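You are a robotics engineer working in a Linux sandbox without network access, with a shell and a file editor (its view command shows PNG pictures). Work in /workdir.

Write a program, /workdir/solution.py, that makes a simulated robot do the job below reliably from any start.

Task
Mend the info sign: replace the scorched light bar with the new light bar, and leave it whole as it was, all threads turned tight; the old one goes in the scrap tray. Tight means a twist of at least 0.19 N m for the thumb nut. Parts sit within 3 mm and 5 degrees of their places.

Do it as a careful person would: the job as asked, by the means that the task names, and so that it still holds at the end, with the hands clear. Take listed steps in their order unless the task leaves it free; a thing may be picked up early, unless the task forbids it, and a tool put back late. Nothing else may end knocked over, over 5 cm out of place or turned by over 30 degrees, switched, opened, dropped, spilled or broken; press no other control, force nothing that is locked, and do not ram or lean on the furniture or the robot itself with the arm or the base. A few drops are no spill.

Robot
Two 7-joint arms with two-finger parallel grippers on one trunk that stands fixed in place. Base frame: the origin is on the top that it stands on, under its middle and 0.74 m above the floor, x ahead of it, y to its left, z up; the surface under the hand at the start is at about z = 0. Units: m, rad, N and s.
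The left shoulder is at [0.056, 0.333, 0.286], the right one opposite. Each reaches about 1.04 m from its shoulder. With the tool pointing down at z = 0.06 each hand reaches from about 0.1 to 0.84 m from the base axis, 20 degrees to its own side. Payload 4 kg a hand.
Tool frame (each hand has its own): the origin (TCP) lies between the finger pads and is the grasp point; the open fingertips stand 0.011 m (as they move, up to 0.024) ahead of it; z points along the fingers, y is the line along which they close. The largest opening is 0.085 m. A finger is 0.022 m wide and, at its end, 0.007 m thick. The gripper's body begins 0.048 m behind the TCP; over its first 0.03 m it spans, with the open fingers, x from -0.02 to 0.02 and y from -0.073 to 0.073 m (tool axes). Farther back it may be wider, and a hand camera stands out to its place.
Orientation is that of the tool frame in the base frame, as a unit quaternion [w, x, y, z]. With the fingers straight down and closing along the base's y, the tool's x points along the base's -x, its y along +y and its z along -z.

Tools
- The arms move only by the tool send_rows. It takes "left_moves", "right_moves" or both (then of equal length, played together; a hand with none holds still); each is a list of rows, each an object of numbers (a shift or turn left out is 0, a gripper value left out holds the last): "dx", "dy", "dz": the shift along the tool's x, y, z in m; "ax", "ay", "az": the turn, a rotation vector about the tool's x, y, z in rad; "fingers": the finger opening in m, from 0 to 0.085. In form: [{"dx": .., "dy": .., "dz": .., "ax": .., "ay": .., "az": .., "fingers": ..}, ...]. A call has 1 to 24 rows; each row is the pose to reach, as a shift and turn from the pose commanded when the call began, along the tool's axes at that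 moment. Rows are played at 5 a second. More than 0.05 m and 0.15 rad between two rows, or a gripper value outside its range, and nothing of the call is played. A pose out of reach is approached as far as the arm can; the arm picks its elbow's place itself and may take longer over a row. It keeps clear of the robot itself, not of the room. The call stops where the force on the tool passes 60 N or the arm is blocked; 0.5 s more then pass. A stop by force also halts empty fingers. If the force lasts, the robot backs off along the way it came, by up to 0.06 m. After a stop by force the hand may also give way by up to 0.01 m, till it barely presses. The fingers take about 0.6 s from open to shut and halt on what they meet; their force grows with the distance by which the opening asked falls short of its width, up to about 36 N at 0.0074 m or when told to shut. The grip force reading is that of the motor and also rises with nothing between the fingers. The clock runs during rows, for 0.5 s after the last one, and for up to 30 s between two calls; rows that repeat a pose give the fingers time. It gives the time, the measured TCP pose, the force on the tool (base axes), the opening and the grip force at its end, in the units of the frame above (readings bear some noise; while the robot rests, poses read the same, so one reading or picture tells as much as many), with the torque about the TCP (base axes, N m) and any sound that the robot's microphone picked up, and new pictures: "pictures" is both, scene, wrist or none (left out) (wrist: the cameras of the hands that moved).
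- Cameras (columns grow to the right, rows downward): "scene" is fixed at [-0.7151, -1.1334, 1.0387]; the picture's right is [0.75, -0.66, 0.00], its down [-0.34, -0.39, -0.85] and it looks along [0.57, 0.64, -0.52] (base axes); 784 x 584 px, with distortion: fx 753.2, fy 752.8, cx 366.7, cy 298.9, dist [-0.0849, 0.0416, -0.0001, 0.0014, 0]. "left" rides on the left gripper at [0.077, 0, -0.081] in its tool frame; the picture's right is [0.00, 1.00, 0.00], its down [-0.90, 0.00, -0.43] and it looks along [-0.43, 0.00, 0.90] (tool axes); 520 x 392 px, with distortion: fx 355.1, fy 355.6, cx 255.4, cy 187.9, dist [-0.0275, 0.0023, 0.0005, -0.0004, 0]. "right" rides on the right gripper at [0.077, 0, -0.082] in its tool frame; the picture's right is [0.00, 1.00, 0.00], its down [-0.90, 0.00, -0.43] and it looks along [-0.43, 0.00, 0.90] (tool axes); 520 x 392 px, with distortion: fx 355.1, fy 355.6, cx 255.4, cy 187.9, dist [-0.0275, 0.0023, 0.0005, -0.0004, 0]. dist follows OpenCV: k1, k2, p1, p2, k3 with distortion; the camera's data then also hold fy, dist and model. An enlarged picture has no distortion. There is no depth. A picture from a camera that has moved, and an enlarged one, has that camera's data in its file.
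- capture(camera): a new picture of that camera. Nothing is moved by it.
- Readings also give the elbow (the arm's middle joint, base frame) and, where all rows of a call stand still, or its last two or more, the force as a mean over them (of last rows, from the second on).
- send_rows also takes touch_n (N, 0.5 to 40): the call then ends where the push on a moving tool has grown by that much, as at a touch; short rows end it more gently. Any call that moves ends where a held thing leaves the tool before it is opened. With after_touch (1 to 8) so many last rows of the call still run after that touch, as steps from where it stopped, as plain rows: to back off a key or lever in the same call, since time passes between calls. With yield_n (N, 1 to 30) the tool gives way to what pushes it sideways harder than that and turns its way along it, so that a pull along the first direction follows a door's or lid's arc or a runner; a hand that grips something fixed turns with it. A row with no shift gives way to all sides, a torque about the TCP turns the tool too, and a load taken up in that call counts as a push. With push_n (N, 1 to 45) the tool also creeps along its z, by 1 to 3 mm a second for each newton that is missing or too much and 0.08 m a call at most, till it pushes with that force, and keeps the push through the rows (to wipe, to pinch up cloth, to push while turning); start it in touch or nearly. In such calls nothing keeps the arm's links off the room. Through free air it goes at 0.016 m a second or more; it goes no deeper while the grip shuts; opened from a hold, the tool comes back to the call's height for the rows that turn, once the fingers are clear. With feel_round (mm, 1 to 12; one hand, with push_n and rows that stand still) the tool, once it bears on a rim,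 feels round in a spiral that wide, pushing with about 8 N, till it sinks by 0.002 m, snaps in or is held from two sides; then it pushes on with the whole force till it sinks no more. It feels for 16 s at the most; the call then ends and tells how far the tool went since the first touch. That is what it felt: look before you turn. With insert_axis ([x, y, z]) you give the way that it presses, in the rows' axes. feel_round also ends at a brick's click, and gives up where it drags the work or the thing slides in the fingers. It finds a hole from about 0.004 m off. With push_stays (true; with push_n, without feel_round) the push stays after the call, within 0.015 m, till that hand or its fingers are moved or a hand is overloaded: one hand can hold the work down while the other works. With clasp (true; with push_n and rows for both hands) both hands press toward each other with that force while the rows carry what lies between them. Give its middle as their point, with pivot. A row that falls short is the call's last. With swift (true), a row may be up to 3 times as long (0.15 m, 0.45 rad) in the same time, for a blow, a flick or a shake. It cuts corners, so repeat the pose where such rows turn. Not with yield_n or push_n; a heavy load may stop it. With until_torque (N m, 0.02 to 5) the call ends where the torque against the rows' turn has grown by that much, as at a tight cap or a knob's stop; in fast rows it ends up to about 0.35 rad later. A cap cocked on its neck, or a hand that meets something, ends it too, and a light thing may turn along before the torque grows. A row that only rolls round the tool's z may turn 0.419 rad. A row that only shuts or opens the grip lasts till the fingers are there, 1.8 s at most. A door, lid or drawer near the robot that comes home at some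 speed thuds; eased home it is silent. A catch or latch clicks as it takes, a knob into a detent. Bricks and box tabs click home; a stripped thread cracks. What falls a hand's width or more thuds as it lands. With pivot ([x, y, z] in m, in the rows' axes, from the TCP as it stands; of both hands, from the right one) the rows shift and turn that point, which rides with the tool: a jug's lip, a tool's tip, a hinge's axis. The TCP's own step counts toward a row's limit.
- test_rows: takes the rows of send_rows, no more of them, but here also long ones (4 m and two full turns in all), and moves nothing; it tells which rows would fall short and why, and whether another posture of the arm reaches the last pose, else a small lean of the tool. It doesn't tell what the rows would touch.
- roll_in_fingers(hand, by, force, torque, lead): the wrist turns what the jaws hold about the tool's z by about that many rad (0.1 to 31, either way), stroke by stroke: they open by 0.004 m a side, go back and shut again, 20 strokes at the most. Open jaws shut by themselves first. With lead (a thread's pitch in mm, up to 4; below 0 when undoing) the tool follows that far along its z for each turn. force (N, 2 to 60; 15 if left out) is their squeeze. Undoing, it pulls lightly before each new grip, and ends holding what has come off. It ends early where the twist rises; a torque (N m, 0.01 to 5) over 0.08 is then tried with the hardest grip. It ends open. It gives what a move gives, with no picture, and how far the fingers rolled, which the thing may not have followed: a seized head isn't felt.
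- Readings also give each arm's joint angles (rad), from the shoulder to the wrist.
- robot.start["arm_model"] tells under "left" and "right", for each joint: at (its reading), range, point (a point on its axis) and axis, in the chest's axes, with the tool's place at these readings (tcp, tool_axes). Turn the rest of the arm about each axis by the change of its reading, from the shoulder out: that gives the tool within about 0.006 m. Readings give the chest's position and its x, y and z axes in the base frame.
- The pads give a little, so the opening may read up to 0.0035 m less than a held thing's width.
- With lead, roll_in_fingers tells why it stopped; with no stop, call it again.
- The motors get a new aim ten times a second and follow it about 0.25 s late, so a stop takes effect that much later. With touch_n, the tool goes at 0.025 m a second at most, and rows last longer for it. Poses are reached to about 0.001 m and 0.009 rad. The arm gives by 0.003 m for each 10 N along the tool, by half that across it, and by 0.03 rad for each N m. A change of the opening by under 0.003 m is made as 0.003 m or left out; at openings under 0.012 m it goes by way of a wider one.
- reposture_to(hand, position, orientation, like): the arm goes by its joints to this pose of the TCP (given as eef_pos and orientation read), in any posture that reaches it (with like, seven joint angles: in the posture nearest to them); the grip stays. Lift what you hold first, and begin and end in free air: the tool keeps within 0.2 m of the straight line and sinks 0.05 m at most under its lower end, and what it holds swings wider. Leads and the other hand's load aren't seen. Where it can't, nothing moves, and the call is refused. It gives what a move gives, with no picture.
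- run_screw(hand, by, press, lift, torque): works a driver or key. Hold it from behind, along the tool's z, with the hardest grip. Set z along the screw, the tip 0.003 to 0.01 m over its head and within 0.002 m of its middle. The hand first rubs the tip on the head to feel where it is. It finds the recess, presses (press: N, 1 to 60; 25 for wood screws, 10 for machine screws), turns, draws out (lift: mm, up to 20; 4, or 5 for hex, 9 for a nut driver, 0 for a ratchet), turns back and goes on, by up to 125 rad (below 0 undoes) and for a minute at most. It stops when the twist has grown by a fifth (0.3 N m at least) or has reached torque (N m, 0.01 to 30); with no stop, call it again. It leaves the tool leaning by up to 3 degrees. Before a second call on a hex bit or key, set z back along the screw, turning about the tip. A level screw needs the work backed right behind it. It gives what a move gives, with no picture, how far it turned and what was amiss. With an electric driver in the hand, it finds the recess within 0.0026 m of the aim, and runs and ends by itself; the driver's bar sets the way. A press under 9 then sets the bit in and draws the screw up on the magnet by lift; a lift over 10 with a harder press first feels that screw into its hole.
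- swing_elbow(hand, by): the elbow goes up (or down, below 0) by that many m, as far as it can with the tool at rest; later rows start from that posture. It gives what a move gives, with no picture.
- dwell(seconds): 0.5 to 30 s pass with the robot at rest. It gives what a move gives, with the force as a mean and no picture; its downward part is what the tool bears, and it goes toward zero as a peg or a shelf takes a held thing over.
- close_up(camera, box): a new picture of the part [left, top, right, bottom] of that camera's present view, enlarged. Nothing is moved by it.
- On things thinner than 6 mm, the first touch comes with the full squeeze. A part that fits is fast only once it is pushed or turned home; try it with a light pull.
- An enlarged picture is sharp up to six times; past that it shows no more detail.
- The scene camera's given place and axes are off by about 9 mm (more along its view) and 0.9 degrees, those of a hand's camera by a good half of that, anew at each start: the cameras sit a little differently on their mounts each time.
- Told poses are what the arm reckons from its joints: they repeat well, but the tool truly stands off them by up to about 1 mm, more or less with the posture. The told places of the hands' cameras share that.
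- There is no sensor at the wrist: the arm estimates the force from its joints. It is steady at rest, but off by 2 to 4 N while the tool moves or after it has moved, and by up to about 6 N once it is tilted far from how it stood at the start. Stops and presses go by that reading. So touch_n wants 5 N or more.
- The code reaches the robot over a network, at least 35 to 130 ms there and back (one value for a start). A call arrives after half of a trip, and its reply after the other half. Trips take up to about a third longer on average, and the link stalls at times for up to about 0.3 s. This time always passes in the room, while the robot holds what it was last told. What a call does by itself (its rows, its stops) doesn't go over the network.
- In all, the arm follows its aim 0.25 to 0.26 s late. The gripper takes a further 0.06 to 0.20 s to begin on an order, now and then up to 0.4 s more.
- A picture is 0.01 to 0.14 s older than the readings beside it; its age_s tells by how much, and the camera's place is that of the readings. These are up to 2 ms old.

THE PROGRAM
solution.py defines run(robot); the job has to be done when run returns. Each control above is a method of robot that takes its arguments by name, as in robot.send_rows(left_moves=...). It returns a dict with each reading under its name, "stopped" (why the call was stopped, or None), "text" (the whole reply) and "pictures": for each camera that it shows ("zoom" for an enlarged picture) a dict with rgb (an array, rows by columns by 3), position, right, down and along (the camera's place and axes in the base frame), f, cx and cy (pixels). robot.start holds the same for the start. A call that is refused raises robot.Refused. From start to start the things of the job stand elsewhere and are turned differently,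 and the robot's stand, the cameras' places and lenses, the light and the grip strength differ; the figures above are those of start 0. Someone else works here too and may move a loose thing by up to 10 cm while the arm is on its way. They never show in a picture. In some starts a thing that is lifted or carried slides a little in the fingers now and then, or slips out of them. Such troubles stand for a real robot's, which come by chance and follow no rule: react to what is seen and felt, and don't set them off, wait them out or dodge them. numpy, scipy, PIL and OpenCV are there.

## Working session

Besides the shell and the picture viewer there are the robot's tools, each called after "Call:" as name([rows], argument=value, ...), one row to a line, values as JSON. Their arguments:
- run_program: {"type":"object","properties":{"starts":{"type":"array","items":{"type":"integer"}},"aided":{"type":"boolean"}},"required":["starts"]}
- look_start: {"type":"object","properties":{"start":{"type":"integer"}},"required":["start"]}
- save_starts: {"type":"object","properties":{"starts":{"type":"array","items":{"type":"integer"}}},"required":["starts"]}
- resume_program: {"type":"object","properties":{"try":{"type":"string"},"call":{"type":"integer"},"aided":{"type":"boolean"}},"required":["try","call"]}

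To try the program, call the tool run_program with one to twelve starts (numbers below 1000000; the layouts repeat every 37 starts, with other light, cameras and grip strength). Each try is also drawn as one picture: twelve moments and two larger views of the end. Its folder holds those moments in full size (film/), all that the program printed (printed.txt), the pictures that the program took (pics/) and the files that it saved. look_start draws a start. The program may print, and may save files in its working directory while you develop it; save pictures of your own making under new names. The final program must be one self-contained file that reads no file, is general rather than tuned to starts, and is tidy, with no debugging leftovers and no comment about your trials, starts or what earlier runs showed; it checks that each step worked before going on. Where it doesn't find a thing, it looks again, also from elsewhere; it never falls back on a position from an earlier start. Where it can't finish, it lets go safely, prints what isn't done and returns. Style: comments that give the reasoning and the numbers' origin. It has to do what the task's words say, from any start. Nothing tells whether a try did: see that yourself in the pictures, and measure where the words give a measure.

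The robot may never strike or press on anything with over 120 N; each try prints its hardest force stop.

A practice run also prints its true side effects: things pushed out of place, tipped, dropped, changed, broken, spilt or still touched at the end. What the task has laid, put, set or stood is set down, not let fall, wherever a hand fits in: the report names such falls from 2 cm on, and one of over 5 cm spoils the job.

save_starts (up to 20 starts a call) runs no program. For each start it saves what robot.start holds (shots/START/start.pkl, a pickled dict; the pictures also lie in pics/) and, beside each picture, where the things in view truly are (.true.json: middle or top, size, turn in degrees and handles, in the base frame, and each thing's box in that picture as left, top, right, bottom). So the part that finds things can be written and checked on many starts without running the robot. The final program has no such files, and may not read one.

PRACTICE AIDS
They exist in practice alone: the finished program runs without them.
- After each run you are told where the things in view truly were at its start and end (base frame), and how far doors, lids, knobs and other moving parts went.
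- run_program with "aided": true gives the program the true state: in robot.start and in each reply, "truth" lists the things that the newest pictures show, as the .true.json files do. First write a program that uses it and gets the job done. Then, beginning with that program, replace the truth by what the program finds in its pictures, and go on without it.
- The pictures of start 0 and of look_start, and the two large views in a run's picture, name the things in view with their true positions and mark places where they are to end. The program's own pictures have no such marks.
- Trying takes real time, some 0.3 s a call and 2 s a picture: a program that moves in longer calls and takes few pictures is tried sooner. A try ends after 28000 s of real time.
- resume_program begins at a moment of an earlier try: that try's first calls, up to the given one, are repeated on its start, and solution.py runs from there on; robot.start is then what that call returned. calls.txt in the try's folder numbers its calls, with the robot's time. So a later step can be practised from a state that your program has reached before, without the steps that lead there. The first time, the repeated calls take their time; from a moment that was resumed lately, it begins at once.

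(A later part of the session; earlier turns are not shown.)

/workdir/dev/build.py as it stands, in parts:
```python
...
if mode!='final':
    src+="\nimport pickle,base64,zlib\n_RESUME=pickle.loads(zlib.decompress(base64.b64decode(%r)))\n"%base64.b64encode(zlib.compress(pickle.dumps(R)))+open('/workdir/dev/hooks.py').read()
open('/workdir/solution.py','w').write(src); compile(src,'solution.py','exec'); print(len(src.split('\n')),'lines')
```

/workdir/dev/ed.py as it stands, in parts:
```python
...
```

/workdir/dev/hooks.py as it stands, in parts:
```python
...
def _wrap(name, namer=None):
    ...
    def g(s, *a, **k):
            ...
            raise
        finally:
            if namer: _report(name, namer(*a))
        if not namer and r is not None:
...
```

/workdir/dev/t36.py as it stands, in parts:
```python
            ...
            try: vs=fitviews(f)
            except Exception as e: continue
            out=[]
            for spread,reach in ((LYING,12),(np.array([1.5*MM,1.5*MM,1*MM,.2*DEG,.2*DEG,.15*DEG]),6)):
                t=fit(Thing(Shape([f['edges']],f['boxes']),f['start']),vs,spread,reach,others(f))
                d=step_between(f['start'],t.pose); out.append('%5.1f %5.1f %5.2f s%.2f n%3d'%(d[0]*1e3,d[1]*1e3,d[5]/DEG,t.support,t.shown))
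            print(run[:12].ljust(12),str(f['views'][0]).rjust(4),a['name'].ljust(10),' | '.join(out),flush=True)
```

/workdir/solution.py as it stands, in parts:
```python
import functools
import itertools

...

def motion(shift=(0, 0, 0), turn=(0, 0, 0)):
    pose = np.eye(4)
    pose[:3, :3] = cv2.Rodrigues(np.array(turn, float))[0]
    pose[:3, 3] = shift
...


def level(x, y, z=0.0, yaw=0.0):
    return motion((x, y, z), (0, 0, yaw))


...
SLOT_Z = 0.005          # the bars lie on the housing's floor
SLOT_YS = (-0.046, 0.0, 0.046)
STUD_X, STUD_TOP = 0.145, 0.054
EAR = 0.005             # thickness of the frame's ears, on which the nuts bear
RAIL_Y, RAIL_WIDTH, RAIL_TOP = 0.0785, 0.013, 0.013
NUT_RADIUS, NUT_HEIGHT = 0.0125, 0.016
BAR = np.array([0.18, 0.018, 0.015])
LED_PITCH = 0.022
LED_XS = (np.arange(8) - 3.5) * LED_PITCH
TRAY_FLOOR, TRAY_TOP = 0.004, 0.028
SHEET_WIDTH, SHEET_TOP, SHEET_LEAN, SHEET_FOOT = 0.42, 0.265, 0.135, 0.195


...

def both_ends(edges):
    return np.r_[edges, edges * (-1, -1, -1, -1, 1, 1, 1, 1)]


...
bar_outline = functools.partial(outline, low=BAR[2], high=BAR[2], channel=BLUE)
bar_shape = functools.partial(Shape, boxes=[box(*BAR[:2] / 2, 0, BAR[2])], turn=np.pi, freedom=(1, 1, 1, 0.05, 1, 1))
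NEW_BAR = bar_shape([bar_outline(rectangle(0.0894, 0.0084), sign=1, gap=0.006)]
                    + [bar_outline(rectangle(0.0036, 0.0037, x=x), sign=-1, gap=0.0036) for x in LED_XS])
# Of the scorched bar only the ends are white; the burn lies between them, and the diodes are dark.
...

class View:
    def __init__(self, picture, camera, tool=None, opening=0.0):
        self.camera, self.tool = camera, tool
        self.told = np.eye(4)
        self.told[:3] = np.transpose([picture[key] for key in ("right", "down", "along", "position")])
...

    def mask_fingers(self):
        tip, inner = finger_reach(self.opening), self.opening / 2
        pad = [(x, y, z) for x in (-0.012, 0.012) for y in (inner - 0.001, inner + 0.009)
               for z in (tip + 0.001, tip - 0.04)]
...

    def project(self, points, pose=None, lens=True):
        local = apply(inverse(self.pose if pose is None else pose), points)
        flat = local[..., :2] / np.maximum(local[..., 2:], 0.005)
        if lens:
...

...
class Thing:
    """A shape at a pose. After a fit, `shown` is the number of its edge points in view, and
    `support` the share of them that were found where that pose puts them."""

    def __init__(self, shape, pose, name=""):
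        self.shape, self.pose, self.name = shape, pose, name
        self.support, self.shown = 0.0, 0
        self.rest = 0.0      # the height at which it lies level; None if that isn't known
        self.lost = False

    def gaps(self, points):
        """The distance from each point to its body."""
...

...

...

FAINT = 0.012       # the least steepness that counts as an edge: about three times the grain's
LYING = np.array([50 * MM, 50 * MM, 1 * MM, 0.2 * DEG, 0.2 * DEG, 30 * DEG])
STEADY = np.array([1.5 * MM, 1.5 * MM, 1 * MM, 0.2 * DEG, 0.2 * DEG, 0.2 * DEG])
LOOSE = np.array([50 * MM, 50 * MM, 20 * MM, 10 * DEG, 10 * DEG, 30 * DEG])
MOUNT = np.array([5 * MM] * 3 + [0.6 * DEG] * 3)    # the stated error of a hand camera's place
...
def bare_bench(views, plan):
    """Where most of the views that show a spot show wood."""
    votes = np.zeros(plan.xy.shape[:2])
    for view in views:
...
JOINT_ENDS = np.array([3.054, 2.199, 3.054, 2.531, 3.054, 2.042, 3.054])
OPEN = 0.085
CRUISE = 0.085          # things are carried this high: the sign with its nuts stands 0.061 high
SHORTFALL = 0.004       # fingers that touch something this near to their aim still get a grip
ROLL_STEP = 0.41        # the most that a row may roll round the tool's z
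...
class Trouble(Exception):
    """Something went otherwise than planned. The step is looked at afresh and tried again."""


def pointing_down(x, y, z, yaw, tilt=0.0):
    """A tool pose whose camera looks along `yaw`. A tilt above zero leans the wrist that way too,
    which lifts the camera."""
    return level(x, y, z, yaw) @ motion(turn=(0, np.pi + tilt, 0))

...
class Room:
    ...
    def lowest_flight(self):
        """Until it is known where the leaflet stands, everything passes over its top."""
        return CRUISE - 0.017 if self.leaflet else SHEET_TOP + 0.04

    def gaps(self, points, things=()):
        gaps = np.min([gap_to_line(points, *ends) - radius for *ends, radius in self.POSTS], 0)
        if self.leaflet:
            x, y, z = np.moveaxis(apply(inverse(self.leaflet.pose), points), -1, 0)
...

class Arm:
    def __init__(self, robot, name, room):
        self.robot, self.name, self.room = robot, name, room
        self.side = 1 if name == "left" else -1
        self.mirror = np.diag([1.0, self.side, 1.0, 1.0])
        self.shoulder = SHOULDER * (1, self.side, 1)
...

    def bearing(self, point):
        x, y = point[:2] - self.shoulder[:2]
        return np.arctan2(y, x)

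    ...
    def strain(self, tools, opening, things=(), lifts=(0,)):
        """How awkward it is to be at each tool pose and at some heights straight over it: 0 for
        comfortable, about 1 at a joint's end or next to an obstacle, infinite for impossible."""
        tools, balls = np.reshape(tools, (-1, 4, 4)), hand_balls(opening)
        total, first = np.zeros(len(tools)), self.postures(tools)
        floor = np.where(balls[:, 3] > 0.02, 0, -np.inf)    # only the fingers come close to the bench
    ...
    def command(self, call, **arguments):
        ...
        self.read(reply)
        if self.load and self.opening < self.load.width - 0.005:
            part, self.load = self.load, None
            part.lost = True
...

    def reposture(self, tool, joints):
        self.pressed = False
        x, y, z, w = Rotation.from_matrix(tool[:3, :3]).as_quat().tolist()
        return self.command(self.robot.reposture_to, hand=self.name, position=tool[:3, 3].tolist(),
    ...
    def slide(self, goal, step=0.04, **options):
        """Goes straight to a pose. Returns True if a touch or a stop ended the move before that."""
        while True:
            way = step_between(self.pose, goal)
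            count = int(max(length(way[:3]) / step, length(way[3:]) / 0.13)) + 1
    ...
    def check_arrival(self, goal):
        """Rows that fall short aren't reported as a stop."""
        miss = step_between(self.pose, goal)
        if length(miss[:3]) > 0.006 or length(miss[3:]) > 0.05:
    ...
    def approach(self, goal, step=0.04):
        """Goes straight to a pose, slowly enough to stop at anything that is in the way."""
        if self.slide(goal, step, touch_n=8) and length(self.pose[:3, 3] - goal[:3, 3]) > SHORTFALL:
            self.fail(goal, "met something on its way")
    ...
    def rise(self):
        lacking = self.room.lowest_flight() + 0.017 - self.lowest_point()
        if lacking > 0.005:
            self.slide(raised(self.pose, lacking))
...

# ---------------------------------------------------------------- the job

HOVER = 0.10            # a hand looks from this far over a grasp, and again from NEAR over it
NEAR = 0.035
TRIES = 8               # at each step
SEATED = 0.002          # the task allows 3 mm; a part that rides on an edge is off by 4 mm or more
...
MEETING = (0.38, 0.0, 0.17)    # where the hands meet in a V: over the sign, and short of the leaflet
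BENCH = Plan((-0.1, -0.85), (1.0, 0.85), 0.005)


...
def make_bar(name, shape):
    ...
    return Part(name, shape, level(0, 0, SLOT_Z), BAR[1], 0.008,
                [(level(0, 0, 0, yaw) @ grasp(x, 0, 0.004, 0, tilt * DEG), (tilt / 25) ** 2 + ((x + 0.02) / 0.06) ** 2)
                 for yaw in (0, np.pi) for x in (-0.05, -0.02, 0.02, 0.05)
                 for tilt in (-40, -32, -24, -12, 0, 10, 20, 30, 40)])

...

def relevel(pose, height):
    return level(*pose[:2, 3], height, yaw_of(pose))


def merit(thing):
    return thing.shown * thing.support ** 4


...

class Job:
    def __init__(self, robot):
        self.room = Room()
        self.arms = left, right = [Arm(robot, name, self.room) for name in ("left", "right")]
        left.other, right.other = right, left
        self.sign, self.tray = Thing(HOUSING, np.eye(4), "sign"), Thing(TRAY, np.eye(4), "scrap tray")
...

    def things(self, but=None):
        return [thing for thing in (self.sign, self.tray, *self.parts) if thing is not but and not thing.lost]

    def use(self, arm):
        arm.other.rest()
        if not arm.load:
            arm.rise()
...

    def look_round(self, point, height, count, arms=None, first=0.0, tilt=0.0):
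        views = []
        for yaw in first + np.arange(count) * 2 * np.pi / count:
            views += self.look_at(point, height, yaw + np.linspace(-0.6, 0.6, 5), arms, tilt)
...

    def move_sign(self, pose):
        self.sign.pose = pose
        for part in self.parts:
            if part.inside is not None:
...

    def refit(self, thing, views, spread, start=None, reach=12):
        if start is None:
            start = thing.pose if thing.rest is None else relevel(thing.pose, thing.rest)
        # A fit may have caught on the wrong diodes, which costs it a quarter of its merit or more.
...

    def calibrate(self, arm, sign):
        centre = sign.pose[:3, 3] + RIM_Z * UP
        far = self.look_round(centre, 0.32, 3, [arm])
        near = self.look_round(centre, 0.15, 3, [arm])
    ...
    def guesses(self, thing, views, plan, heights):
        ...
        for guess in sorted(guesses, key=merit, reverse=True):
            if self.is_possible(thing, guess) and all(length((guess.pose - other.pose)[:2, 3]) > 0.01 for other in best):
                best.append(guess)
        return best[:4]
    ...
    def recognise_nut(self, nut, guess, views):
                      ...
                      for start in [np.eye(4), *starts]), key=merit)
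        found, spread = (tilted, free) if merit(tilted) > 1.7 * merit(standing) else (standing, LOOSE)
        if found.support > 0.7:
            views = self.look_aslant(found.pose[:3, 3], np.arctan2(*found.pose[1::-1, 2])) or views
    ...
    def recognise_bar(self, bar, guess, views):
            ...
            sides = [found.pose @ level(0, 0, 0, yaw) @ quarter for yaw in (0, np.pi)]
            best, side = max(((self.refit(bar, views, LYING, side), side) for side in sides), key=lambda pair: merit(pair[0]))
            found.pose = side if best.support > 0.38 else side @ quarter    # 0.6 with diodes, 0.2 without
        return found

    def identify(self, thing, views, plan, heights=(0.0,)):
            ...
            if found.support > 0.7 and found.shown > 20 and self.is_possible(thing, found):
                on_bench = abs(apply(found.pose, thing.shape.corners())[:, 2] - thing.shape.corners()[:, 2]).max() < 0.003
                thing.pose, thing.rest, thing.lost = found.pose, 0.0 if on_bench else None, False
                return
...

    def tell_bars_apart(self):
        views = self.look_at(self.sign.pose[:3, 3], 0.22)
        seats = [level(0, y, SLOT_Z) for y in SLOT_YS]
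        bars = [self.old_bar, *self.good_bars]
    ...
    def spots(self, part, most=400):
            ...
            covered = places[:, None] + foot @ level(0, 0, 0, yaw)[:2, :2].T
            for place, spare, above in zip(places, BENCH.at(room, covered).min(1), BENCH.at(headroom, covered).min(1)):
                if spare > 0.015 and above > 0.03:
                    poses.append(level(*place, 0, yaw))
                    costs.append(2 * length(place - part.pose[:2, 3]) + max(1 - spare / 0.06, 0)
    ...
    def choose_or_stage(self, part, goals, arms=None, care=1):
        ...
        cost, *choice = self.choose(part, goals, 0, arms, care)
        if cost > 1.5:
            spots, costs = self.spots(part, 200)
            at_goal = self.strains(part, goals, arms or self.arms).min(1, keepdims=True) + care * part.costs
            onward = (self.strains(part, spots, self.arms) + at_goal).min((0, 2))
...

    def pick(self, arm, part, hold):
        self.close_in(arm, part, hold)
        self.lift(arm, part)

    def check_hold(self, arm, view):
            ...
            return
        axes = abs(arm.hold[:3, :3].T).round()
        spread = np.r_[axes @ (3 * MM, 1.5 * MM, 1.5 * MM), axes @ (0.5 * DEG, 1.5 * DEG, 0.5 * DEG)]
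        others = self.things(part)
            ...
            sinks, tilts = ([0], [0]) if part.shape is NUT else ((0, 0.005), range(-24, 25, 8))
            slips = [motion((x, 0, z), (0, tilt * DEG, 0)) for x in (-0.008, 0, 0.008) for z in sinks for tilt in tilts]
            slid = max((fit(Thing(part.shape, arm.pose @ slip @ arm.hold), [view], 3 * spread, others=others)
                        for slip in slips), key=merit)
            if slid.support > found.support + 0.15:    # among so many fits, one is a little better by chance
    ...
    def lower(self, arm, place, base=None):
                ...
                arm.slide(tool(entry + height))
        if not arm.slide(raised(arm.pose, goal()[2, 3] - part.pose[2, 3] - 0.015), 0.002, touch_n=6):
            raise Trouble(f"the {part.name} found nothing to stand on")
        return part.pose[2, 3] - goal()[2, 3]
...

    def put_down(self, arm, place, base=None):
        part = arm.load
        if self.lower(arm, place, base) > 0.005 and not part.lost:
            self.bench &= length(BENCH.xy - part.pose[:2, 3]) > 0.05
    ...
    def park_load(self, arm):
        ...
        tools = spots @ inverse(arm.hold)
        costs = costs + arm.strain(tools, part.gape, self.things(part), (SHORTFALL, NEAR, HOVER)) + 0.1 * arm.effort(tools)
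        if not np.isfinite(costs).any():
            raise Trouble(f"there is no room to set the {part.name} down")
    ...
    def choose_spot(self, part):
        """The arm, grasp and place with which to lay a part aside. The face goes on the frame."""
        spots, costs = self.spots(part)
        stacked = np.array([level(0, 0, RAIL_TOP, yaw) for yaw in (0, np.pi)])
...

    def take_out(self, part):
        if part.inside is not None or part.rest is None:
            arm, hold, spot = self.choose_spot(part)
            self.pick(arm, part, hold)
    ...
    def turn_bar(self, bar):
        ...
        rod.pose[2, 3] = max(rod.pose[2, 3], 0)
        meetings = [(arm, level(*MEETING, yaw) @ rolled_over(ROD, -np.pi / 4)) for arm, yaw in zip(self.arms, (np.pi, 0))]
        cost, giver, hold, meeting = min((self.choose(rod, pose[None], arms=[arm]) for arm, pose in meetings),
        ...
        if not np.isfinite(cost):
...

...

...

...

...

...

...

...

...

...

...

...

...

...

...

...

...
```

View /workdir/runs/042_start5/film.png

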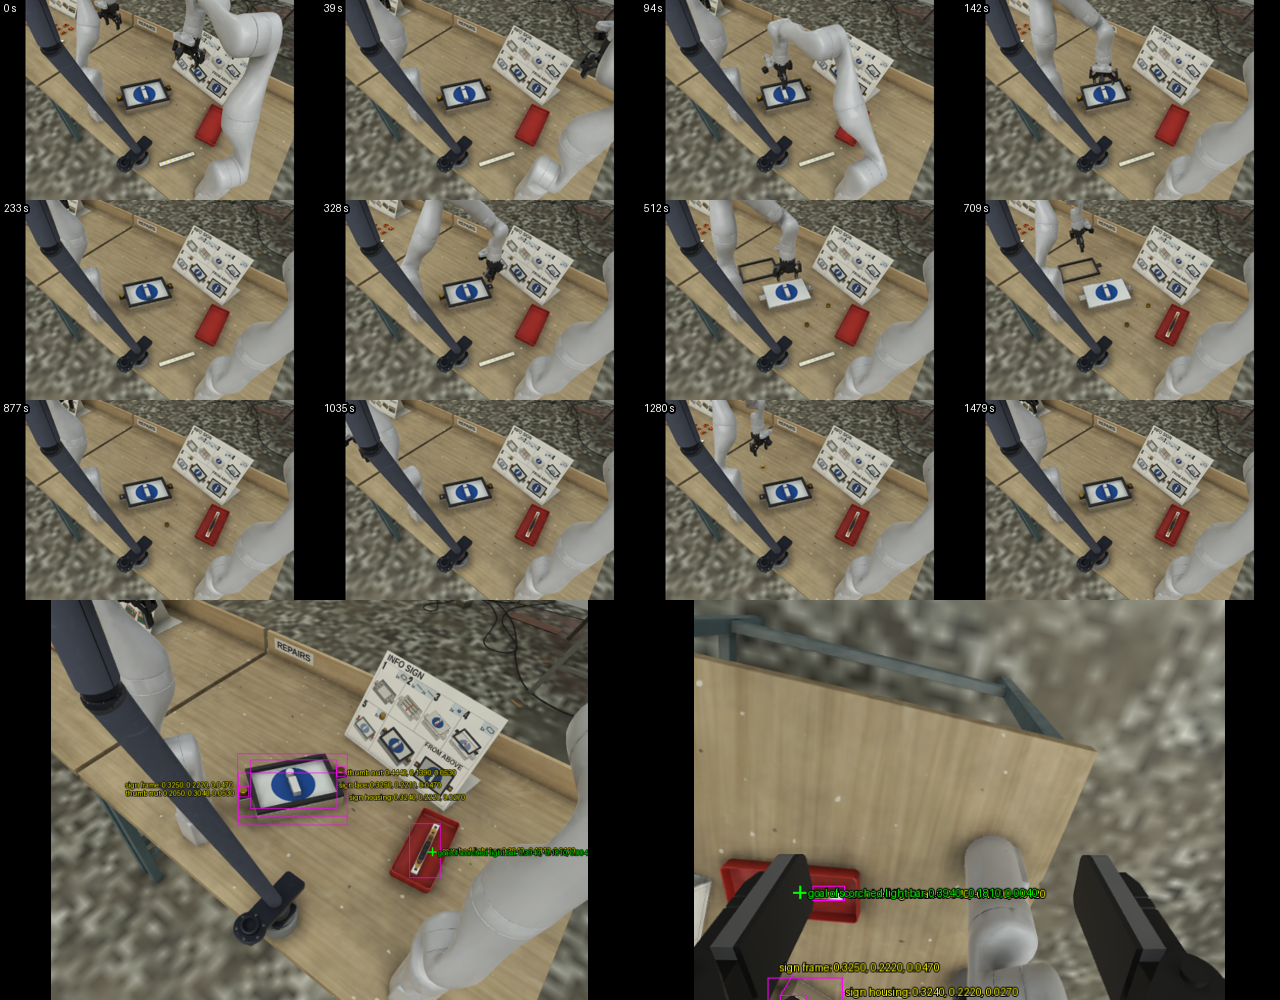

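```bash
cd /workdir && cp solution.py /tmp/before_tidy.py && python - <<'E'
import sys; sys.path.insert(0,'dev')
from ed import *
# ---------------- header, geometry
sub('a','import functools\n','''"""Mends the info sign: swaps its scorched light bar for the new one.

The order of work is the leaflet's: both thumb nuts off, frame off, face out, scorched bar into the
scrap tray, new bar in, face and frame back, both nuts tight.

Each thing has a model of its edges. A search over a map of the bench finds it roughly in the hand
cameras' pictures, and a fit of the edges then gives its pose to about half a millimetre; the closed
sign serves to calibrate the cameras. A part is looked at just before it is gripped, in the fingers,
and after it is let go.

Whatever goes otherwise than planned raises Trouble. The hands are then emptied, what was lost is
searched for and set upright, and the step is tried again.
"""

import functools
''')
sub('a','''def motion(shift=(0, 0, 0), turn=(0, 0, 0)):
''','''def motion(shift=(0, 0, 0), turn=(0, 0, 0)):
    """The pose that a shift and a rotation vector lead to."""
''')
sub('a','''def level(x, y, z=0.0, yaw=0.0):
''','''def level(x, y, z=0.0, yaw=0.0):
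    """A pose that is turned round the vertical only."""
''')
# ---------------- shapes
sub('b','''SLOT_YS = (-0.046, 0.0, 0.046)
STUD_X, STUD_TOP = 0.145, 0.054
''','''SLOT_YS = (-0.046, 0.0, 0.046)
STUD_X, STUD_TOP = 0.145, 0.054    # the threaded studs stand on the housing's lugs
''')
sub('b','''BAR = np.array([0.18, 0.018, 0.015])
''','''BAR = np.array([0.18, 0.018, 0.015])    # length, width, height
''')
sub('b','''SHEET_WIDTH, SHEET_TOP, SHEET_LEAN, SHEET_FOOT = 0.42, 0.265, 0.135, 0.195
''','''SHEET_WIDTH, SHEET_TOP = 0.42, 0.265
SHEET_LEAN, SHEET_FOOT = 0.135, 0.195    # how far the leaflet's top and its prop lie behind its foot
''')
sub('b','''def both_ends(edges):
''','''def both_ends(edges):
    """Edges together with their twins, turned by half a turn."""
''')
sub('b','''bar_shape = functools.partial(Shape, boxes=[box(*BAR[:2] / 2, 0, BAR[2])], turn=np.pi, freedom=(1, 1, 1, 0.05, 1, 1))
''','''bar_shape = functools.partial(Shape, boxes=[box(*BAR[:2] / 2, 0, BAR[2])], turn=np.pi,
                              freedom=(1, 1, 1, 0.05, 1, 1))
''')
# ---------------- vision
sub('c','''class View:
''','''class View:
    """A hand camera's picture, with where it was taken from and which pixels the fingers leave clear."""

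''')
sub('c','''    def mask_fingers(self):
''','''    def mask_fingers(self):
        """Blanks the pads and their links, drawn a millimetre or two larger than they are."""
''')
sub('c','''    def project(self, points, pose=None, lens=True):
''','''    def project(self, points, pose=None, lens=True):
        """The pixels of some points, with OpenCV's lens model."""
''')
sub('c','''    `support` the share of them that were found where that pose puts them."""
''','''    `support` the share of them that were found where that pose puts them.

    A true pose has a support of 0.85 or more in the open, and still 0.6 in a hand's shadow; a wrong
    one gets under 0.5 by chance. The limits on support throughout lie between these."""
''')
sub('c','''        self.lost = False

''','''        self.lost = False    # whether it has to be searched for before its pose is trusted again

''')
sub('c','''FAINT = 0.012       # the least steepness that counts as an edge: about three times the grain's
LYING =''','''FAINT = 0.012       # the least steepness that counts as an edge: about three times the grain's
# How far a thing may be from where it was thought to be, along and round its x, y and z: one that
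# lies level, one that was measured a moment ago, and one that may lie anyhow.
LYING =''')
sub('c','''    """Where most of the views that show a spot show wood."""
''','''    """Where most of the views that show a spot show wood: the hue that the colours were balanced
    to, and no coarser pattern than its grain."""
''')
# ---------------- arms
sub('d','''OPEN = 0.085
''','''OPEN = 0.085            # the largest opening
''')
sub('d','''class Arm:
''','''class Arm:
    """One arm with its hand and camera. The robot keeps an arm clear of itself but not of the room,
    so postures are worked out here and checked before they are asked for."""

''')
sub('d','''    def bearing(self, point):
''','''    def bearing(self, point):
        """The direction in which a point lies from the shoulder."""
''')
sub('d','''        comfortable, about 1 at a joint's end or next to an obstacle, infinite for impossible."""
''','''        comfortable, about 1 at a joint's end or next to an obstacle, infinite for impossible.
        Comfort means 0.35 rad and 2 cm to spare; the last 0.06 rad are left for corrections."""
''')
sub('d','''        if self.load and self.opening < self.load.width - 0.005:
''','''        if self.load and self.opening < self.load.width - 0.005:    # the pads give by 3.5 mm at most
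''')
sub('d','''    def reposture(self, tool, joints):
''','''    def reposture(self, tool, joints):
        """Goes by the joints to a tool pose, in the posture nearest to the given one."""
''')
sub('d','''        """Goes straight to a pose. Returns True if a touch or a stop ended the move before that."""
''','''        """Goes straight to a pose. Returns True if a touch or a stop ended the move before that.
        The rows keep under the robot's limits: 0.05 m and 0.15 rad each, and 24 to a call."""
''')
sub('d','''        """Rows that fall short aren't reported as a stop."""
''','''        """Rows that fall short aren't reported as a stop. The limits are some five times the
        arm's usual miss."""
''')
sub('d','''        """Goes straight to a pose, slowly enough to stop at anything that is in the way."""
''','''        """Goes straight to a pose, slowly enough to stop at anything that is in the way. The force
        that counts as a touch is twice the error of its reading."""
''')
sub('d','''        return CRUISE - 0.017 if self.leaflet else SHEET_TOP + 0.04
''','''        return CRUISE - DIP if self.leaflet else SHEET_TOP + 0.04
''')
sub('d','''        lacking = self.room.lowest_flight() + 0.017 - self.lowest_point()
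''','''        """Goes straight up until the hand and its load are clear of all that lies on the bench."""
        lacking = self.room.lowest_flight() + DIP - self.lowest_point()
''')
sub('d','''SHORTFALL =''','''DIP = 0.017             # how far a swing by the joints may sink under that, which leaves 7 mm
SHORTFALL =''')
sub('d','''    def gaps(self, points, things=()):
''','''    def gaps(self, points, things=()):
        """The distance from each point to the posts, the leaflet and some things on the bench."""
''')
E
cat > /tmp/e_edits.py <<'E'
import sys; sys.path.insert(0,'/workdir/dev')
from ed import *
sub('e','''# ---------------------------------------------------------------- the job

HOVER = 0.10            # a hand looks from this far over a grasp, and again from NEAR over it
NEAR = 0.035
''','''# ---------------------------------------------------------------- the job

HOVER = 0.10            # a hand looks from this far over a grasp, with the part and its seat in view
NEAR = 0.035            # and again from this far, where the open fingers are still clear of it
''')
sub('e','''BENCH = Plan((-0.1, -0.85), (1.0, 0.85), 0.005)
''','''BENCH = Plan((-0.1, -0.85), (1.0, 0.85), 0.005)    # all that the hands reach
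''')
sub('e','''                [(level(0, 0, 0, yaw) @ grasp(x, 0, 0.004, 0, tilt * DEG), (tilt / 25) ** 2 + ((x + 0.02) / 0.06) ** 2)
''','''                [(level(0, 0, 0, yaw) @ grasp(x, 0, 0.004, 0, tilt * DEG),
                  (tilt / 25) ** 2 + ((x + 0.02) / 0.06) ** 2)
''')
sub('e','''def relevel(pose, height):
''','''def relevel(pose, height):
    """A pose with its tilt taken out, at a given height."""
''')
sub('e','''def merit(thing):
''','''def merit(thing):
    """Ranks fits: many edge points are good, but a high share of them matters far more."""
''')
sub('e','''class Job:
''','''class Job:
    """What is known of the things, and the steps of the work. Each step may be begun again from any
    state that a Trouble has left."""

''')
sub('e','''    def things(self, but=None):
''','''    def things(self, but=None):
        """All things whose places are known."""
''')
sub('e','''    def use(self, arm):
''','''    def use(self, arm):
        """Gets an arm ready to work, and the other one out of its way."""
''')
sub('e','''    def look_round(self, point, height, count, arms=None, first=0.0, tilt=0.0):
''','''    def look_round(self, point, height, count, arms=None, first=0.0, tilt=0.0):
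        """Views of a point from a number of sides, as far as the arms get there."""
''')
sub('e','''    def move_sign(self, pose):
''','''    def move_sign(self, pose):
        """Notes a new pose of the sign, and with it of all parts that sit in it."""
''')
sub('e','''    def refit(self, thing, views, spread, start=None, reach=12):
''','''    def refit(self, thing, views, spread, start=None, reach=12):
        """A new fit of a thing, begun where it is thought to be unless another pose is given."""
''')
sub('e','''    def calibrate(self, arm, sign):
''','''    def calibrate(self, arm, sign):
        """Views from three sides and two heights tell a camera's mount apart from the sign's pose."""
''')
sub('e','''            if self.is_possible(thing, guess) and all(length((guess.pose - other.pose)[:2, 3]) > 0.01 for other in best):
''','''            is_new = all(length((guess.pose - other.pose)[:2, 3]) > 0.01 for other in best)
            if self.is_possible(thing, guess) and is_new:
''')
sub('e','''        found, spread = (tilted, free) if merit(tilted) > 1.7 * merit(standing) else (standing, LOOSE)
''','''        # With more freedom any outline fits a little better, so a tilt has to be borne out clearly.
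        found, spread = (tilted, free) if merit(tilted) > 1.7 * merit(standing) else (standing, LOOSE)
''')
sub('e','''            best, side = max(((self.refit(bar, views, LYING, side), side) for side in sides), key=lambda pair: merit(pair[0]))
''','''            best, side = max(((self.refit(bar, views, LYING, side), side) for side in sides),
                             key=lambda pair: merit(pair[0]))
''')
sub('e','''                on_bench = abs(apply(found.pose, thing.shape.corners())[:, 2] - thing.shape.corners()[:, 2]).max() < 0.003
''','''                corners = thing.shape.corners()
                on_bench = abs(apply(found.pose, corners) - corners)[:, 2].max() < 0.003
''')
sub('e','''    def tell_bars_apart(self):
''','''    def tell_bars_apart(self):
        """Finds which of the three slots holds the scorched bar; the new one will go there."""
''')
sub('e','''            for place, spare, above in zip(places, BENCH.at(room, covered).min(1), BENCH.at(headroom, covered).min(1)):
                if spare > 0.015 and above > 0.03:
''','''            rooms, headrooms = BENCH.at(room, covered).min(1), BENCH.at(headroom, covered).min(1)
            for place, spare, above in zip(places, rooms, headrooms):
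                if spare > 0.015 and above > 0.03:    # an open finger beside it, and the hand over it
''')
sub('e','''        if cost > 1.5:
            spots, costs = self.spots(part, 200)
''','''        if cost > 1.5:    # more awkward than a joint at its end
            spots, costs = self.spots(part, 200)
''')
sub('e','''    def pick(self, arm, part, hold):
''','''    def pick(self, arm, part, hold):
        """Takes a part up by one of its grasps."""
''')
sub('e','''        axes = abs(arm.hold[:3, :3].T).round()
''','''        # The pads fix it best along the line on which they close, and least across and round that.
        axes = abs(arm.hold[:3, :3].T).round()
''')
sub('e','''            slips = [motion((x, 0, z), (0, tilt * DEG, 0)) for x in (-0.008, 0, 0.008) for z in sinks for tilt in tilts]
''','''            slips = [motion((x, 0, z), (0, tilt * DEG, 0))
                     for x in (-0.008, 0, 0.008) for z in sinks for tilt in tilts]
''')
sub('e','''        if not arm.slide(raised(arm.pose, goal()[2, 3] - part.pose[2, 3] - 0.015), 0.002, touch_n=6):
''','''        # Short rows and a force just over the reading's error make for the gentlest touch.
        if not arm.slide(raised(arm.pose, goal()[2, 3] - part.pose[2, 3] - 0.015), 0.002, touch_n=6):
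''')
sub('e','''    def put_down(self, arm, place, base=None):
''','''    def put_down(self, arm, place, base=None):
        """Sets the load down and sees that it lies there. A spot where it touches early is given up."""
''')
sub('e','''        costs = costs + arm.strain(tools, part.gape, self.things(part), (SHORTFALL, NEAR, HOVER)) + 0.1 * arm.effort(tools)
''','''        strains = arm.strain(tools, part.gape, self.things(part), (SHORTFALL, NEAR, HOVER))
        costs = costs + strains + 0.1 * arm.effort(tools)
''')
sub('e','''        """The arm, grasp and place with which to lay a part aside. The face goes on the frame."""
''','''        """The arm, grasp and place with which to lay a part aside. To save room the face may go on
        the frame, so the frame's place has to suit that too."""
''')
sub('e','''    def take_out(self, part):
''','''    def take_out(self, part):
        """Lays a part aside, unless it already lies safely there."""
''')
sub('e','''        meetings = [(arm, level(*MEETING, yaw) @ rolled_over(ROD, -np.pi / 4)) for arm, yaw in zip(self.arms, (np.pi, 0))]
''','''        meetings = [(arm, level(*MEETING, yaw) @ rolled_over(ROD, -np.pi / 4))
                    for arm, yaw in zip(self.arms, (np.pi, 0))]
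''')
sub('e','''    def in_tray(self, part):
''','''    def in_tray(self, part):
        """Whether all of a part lies between the tray's walls and under its rim."""
''')
sub('e','''    def scrap(self):
''','''    def scrap(self):
        """Lays the scorched bar on the floor of the tray."""
''')
sub('e','''        """The cost of the best way to turn a nut: its arm, and the yaws between which the hand rolls."""
''','''        """The cost of the best way to turn a nut: its arm, and the yaws between which the hand rolls.
        Strokes are 4 rad long, or down to 1 rad where the camera would swing into something."""
''')
sub('e','''            options += [(strain[first:first + steps + 1].max() + 40 / steps + 0.002 * abs(2 * first + steps - len(yaws)),
                         arm, yaws[first], yaws[first + steps])
                        for steps in (40, 32, 24, 16, 10) for first in range(len(yaws) - steps)]
''','''            for steps in (40, 32, 24, 16, 10):
                for first in range(len(yaws) - steps):
                    off_middle = abs(2 * first + steps - len(yaws))
                    cost = strain[first:first + steps + 1].max() + 40 / steps + 0.002 * off_middle
                    options.append((cost, arm, yaws[first], yaws[first + steps]))
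''')
sub('e','''        if cost(self.sign.pose) < 2.2:
''','''        if cost(self.sign.pose) < 2.2:    # comfortable strokes of 2 rad, or long ones with some strain
''')
sub('e','''    def make_room(self):
''','''    def make_room(self):
        """Draws the sign to its berth by the face's stem, and keeps a place free for the frame."""
''')
sub('e','''        return inverse(nut.pose) @ relevel(nut.pose, nut.pose[2, 3]) @ level(0, 0, 0, yaw - yaw_of(nut.pose)) @ nut.grasps[0]
''','''        """The upright grasp of a nut with which the hand has a given yaw."""
        return inverse(nut.pose) @ level(*nut.pose[:3, 3], yaw) @ nut.grasps[0]
''')
sub('e','''    def unscrew(self, nut):
''','''    def unscrew(self, nut):
        """Turns a nut off stroke by stroke, rising with its thread, and sets it down."""
''')
sub('e','''        while left > -4 * PITCH:
''','''        while left > -4 * PITCH:    # the fingers may slip on it for a while, but not for four turns
''')
sub('e','''    def start_thread(self, arm, nut, low, high):
''','''    def start_thread(self, arm, nut, low, high):
        """Sets a nut on its stud, turns it by one stroke under a light push, and tries it with a pull."""
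''')
sub('e','''    def screw_on(self, nut):
''','''    def screw_on(self, nut):
        """Runs a nut down its thread until it bears the twist asked for, and sees that it sits."""
''')
sub('e','''        def rolled():
''','''        def rolled():
            """How far the hand is from the beginning of its stroke."""
''')
sub('e','''            stopped = arm.send(roll(0, sweep, min(PITCH * sweep / (2 * np.pi), room)), until_torque=0.4)
''','''            # The joints' friction reads as up to 0.3 N m, and the fingers slip at about 0.6 N m.
            stopped = arm.send(roll(0, sweep, min(PITCH * sweep / (2 * np.pi), room)), until_torque=0.4)
''')
sub('e','''    def free_hands(self):
''','''    def free_hands(self):
        """Sets down what is held. Empty fingers open only a little until they are clear of things."""
''')
sub('e','''    def take_stock(self):
''','''    def take_stock(self):
        """Brings about the state from which a step begins: hands empty, all things found and upright."""
''')
sub('e','''    def carry_out(self, step):
''','''    def carry_out(self, step):
        """Tries a step until it works or the tries are used up; returns whether it worked."""
''')
sub('e','''            except Trouble as trouble:
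                print(f"Trying again: {trouble}.")
''','''            except SETBACKS as setback:
                print(f"Setback: {setback}.")
''')
sub('e','''            except Trouble as trouble:
                print(f"While giving up: {trouble}.")
''','''            except SETBACKS as setback:
                print(f"While giving up: {setback}.")
''')
sub('e','''    def steps(self):
''','''    def steps(self):
        """The steps in their order, each with the words by which it is reported if it is left undone."""
''')
sub('d','''    """Something went otherwise than planned. The step is looked at afresh and tried again."""
''','''    """Something went otherwise than planned. The step is looked at afresh and tried again."""


# Reckoning on a blank picture or an empty choice fails with one of the other two. That too must end
# in another try or in letting go safely.
SETBACKS = (Trouble, ValueError, cv2.error)
''')
E
python /tmp/e_edits.py && python dev/build.py final && awk 'length>116{print FILENAME":"FNR": "length}' src/*.py; python - <<'E'
import ast,difflib
def norm(p):
    t=ast.parse(open(p).read())
    for n in ast.walk(t):
        if isinstance(n,(ast.FunctionDef,ast.ClassDef,ast.Module)) and ast.get_docstring(n): n.body=n.body[1:] or [ast.Pass()]
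    return ast.unparse(t).split('\n')
print('\n'.join(l[:230] for l in difflib.unified_diff(norm('/tmp/before_tidy.py'),norm('/workdir/solution.py'),lineterm='',n=0) if not l.startswith('@@')))
E
```

```text
1866 lines
--- 
+++ 
-SHEET_WIDTH, SHEET_TOP, SHEET_LEAN, SHEET_FOOT = (0.42, 0.265, 0.135, 0.195)
+SHEET_WIDTH, SHEET_TOP = (0.42, 0.265)
+SHEET_LEAN, SHEET_FOOT = (0.135, 0.195)
+DIP = 0.017
+SETBACKS = (Trouble, ValueError, cv2.error)
-        return CRUISE - 0.017 if self.leaflet else SHEET_TOP + 0.04
+        return CRUISE - DIP if self.leaflet else SHEET_TOP + 0.04
-        lacking = self.room.lowest_flight() + 0.017 - self.lowest_point()
+        lacking = self.room.lowest_flight() + DIP - self.lowest_point()
-            if self.is_possible(thing, guess) and all((length((guess.pose - other.pose)[:2, 3]) > 0.01 for other in best)):
+            is_new = all((length((guess.pose - other.pose)[:2, 3]) > 0.01 for other in best))
+            if self.is_possible(thing, guess) and is_new:
-                on_bench = abs(apply(found.pose, thing.shape.corners())[:, 2] - thing.shape.corners()[:, 2]).max() < 0.003
+                corners = thing.shape.corners()
+                on_bench = abs(apply(found.pose, corners) - corners)[:, 2].max() < 0.003
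-            for place, spare, above in zip(places, BENCH.at(room, covered).min(1), BENCH.at(headroom, covered).min(1)):
+            rooms, headrooms = (BENCH.at(room, covered).min(1), BENCH.at(headroom, covered).min(1))
+            for place, spare, above in zip(places, rooms, headrooms):
-        costs = costs + arm.strain(tools, part.gape, self.things(part), (SHORTFALL, NEAR, HOVER)) + 0.1 * arm.effort(tools)
+        strains = arm.strain(tools, part.gape, self.things(part), (SHORTFALL, NEAR, HOVER))
+        costs = costs + strains + 0.1 * arm.effort(tools)
-            options += [(strain[first:first + steps + 1].max() + 40 / steps + 0.002 * abs(2 * first + steps - len(yaws)), arm, yaws[first], yaws[first + steps]) for steps in (40, 32, 24, 16, 10) for first in range(len(yaws) - ste
+            for steps in (40, 32, 24, 16, 10):
+                for first in range(len(yaws) - steps):
+                    off_middle = abs(2 * first + steps - len(yaws))
+                    cost = strain[first:first + steps + 1].max() + 40 / steps + 0.002 * off_middle
+                    options.append((cost, arm, yaws[first], yaws[first + steps]))
-        return inverse(nut.pose) @ relevel(nut.pose, nut.pose[2, 3]) @ level(0, 0, 0, yaw - yaw_of(nut.pose)) @ nut.grasps[0]
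+        return inverse(nut.pose) @ level(*nut.pose[:3, 3], yaw) @ nut.grasps[0]
-            except Trouble as trouble:
-                print(f'Trying again: {trouble}.')
+            except SETBACKS as setback:
+                print(f'Setback: {setback}.')
-            except Trouble as trouble:
-                print(f'While giving up: {trouble}.')
+            except SETBACKS as setback:
+                print(f'While giving up: {setback}.')
```

```bash
cd /workdir && python - <<'E'
import sys; sys.path.insert(0,'dev')
from ed import *
sub('/workdir/dev/hooks.py','''            raise
        finally:''','''            raise
        except Exception as e:
            if not getattr(e, 'said', 0): e.said = 1; _say('TROUBLE CRASH', _tb.format_exc())
            raise
        finally:''')
E
timeout 500 python dev/fake.py 0 5 11 27 2>&1 | tail -15; python dev/build.py dev
```

```text
0 sim 910 cpu 3 LIMIT left [ 0.    0.15  0.    1.61 -0.    1.38  3.14] cal right (2, 3) c1.1 thumb:L sweep2.4 thumb:R c1.1 frame:L c0.2 face:L c1.1 scorc:R(t0) c0.9 new:R(t0) c0.2 face:L c0.5 frame:L c0.1 thumb:L sweep2.4 c0.2 thumb:R
5 sim 842 cpu 3 cal right (2, 3) BERTH (330.0 221.0 0.0 | 0.00 -0.00 -34.00) c0.0 face:R c1.5 thumb:L sweep3.2 thumb:R via1 c1.5 frame:L c0.3 face:L c0.2 scorc:R(t0) c0.3 new:L(t0) c0.3 face:L c0.5 frame:L c0.1 thumb:L sweep3.2 c0.2 thumb:R
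11 sim 843 cpu 4 cal left (2, 3) via1 c1.6 via1 thumb:L via1 thumb:R c1.6 frame:R c0.1 face:R via1 c0.5 scorc:L(t12) via1 c4.2 c1.5 new:L(t24) c0.2 via1 new:R(t0) c0.1 face:R c0.5 frame:R c0.1 via1 thumb:L c0.2 via1 thumb:R
27 sim 811 cpu 4 c2.4 thumb:L thumb:L c2.4 frame:L c0.6 face:L c1.0 scorc:R(t0) c2.4 c1.2 new:L(t0) c1.0 new:R(t0) c0.6 face:L c0.6 frame:L c0.2 thumb:L c0.5 thumb:L
2002 lines
```

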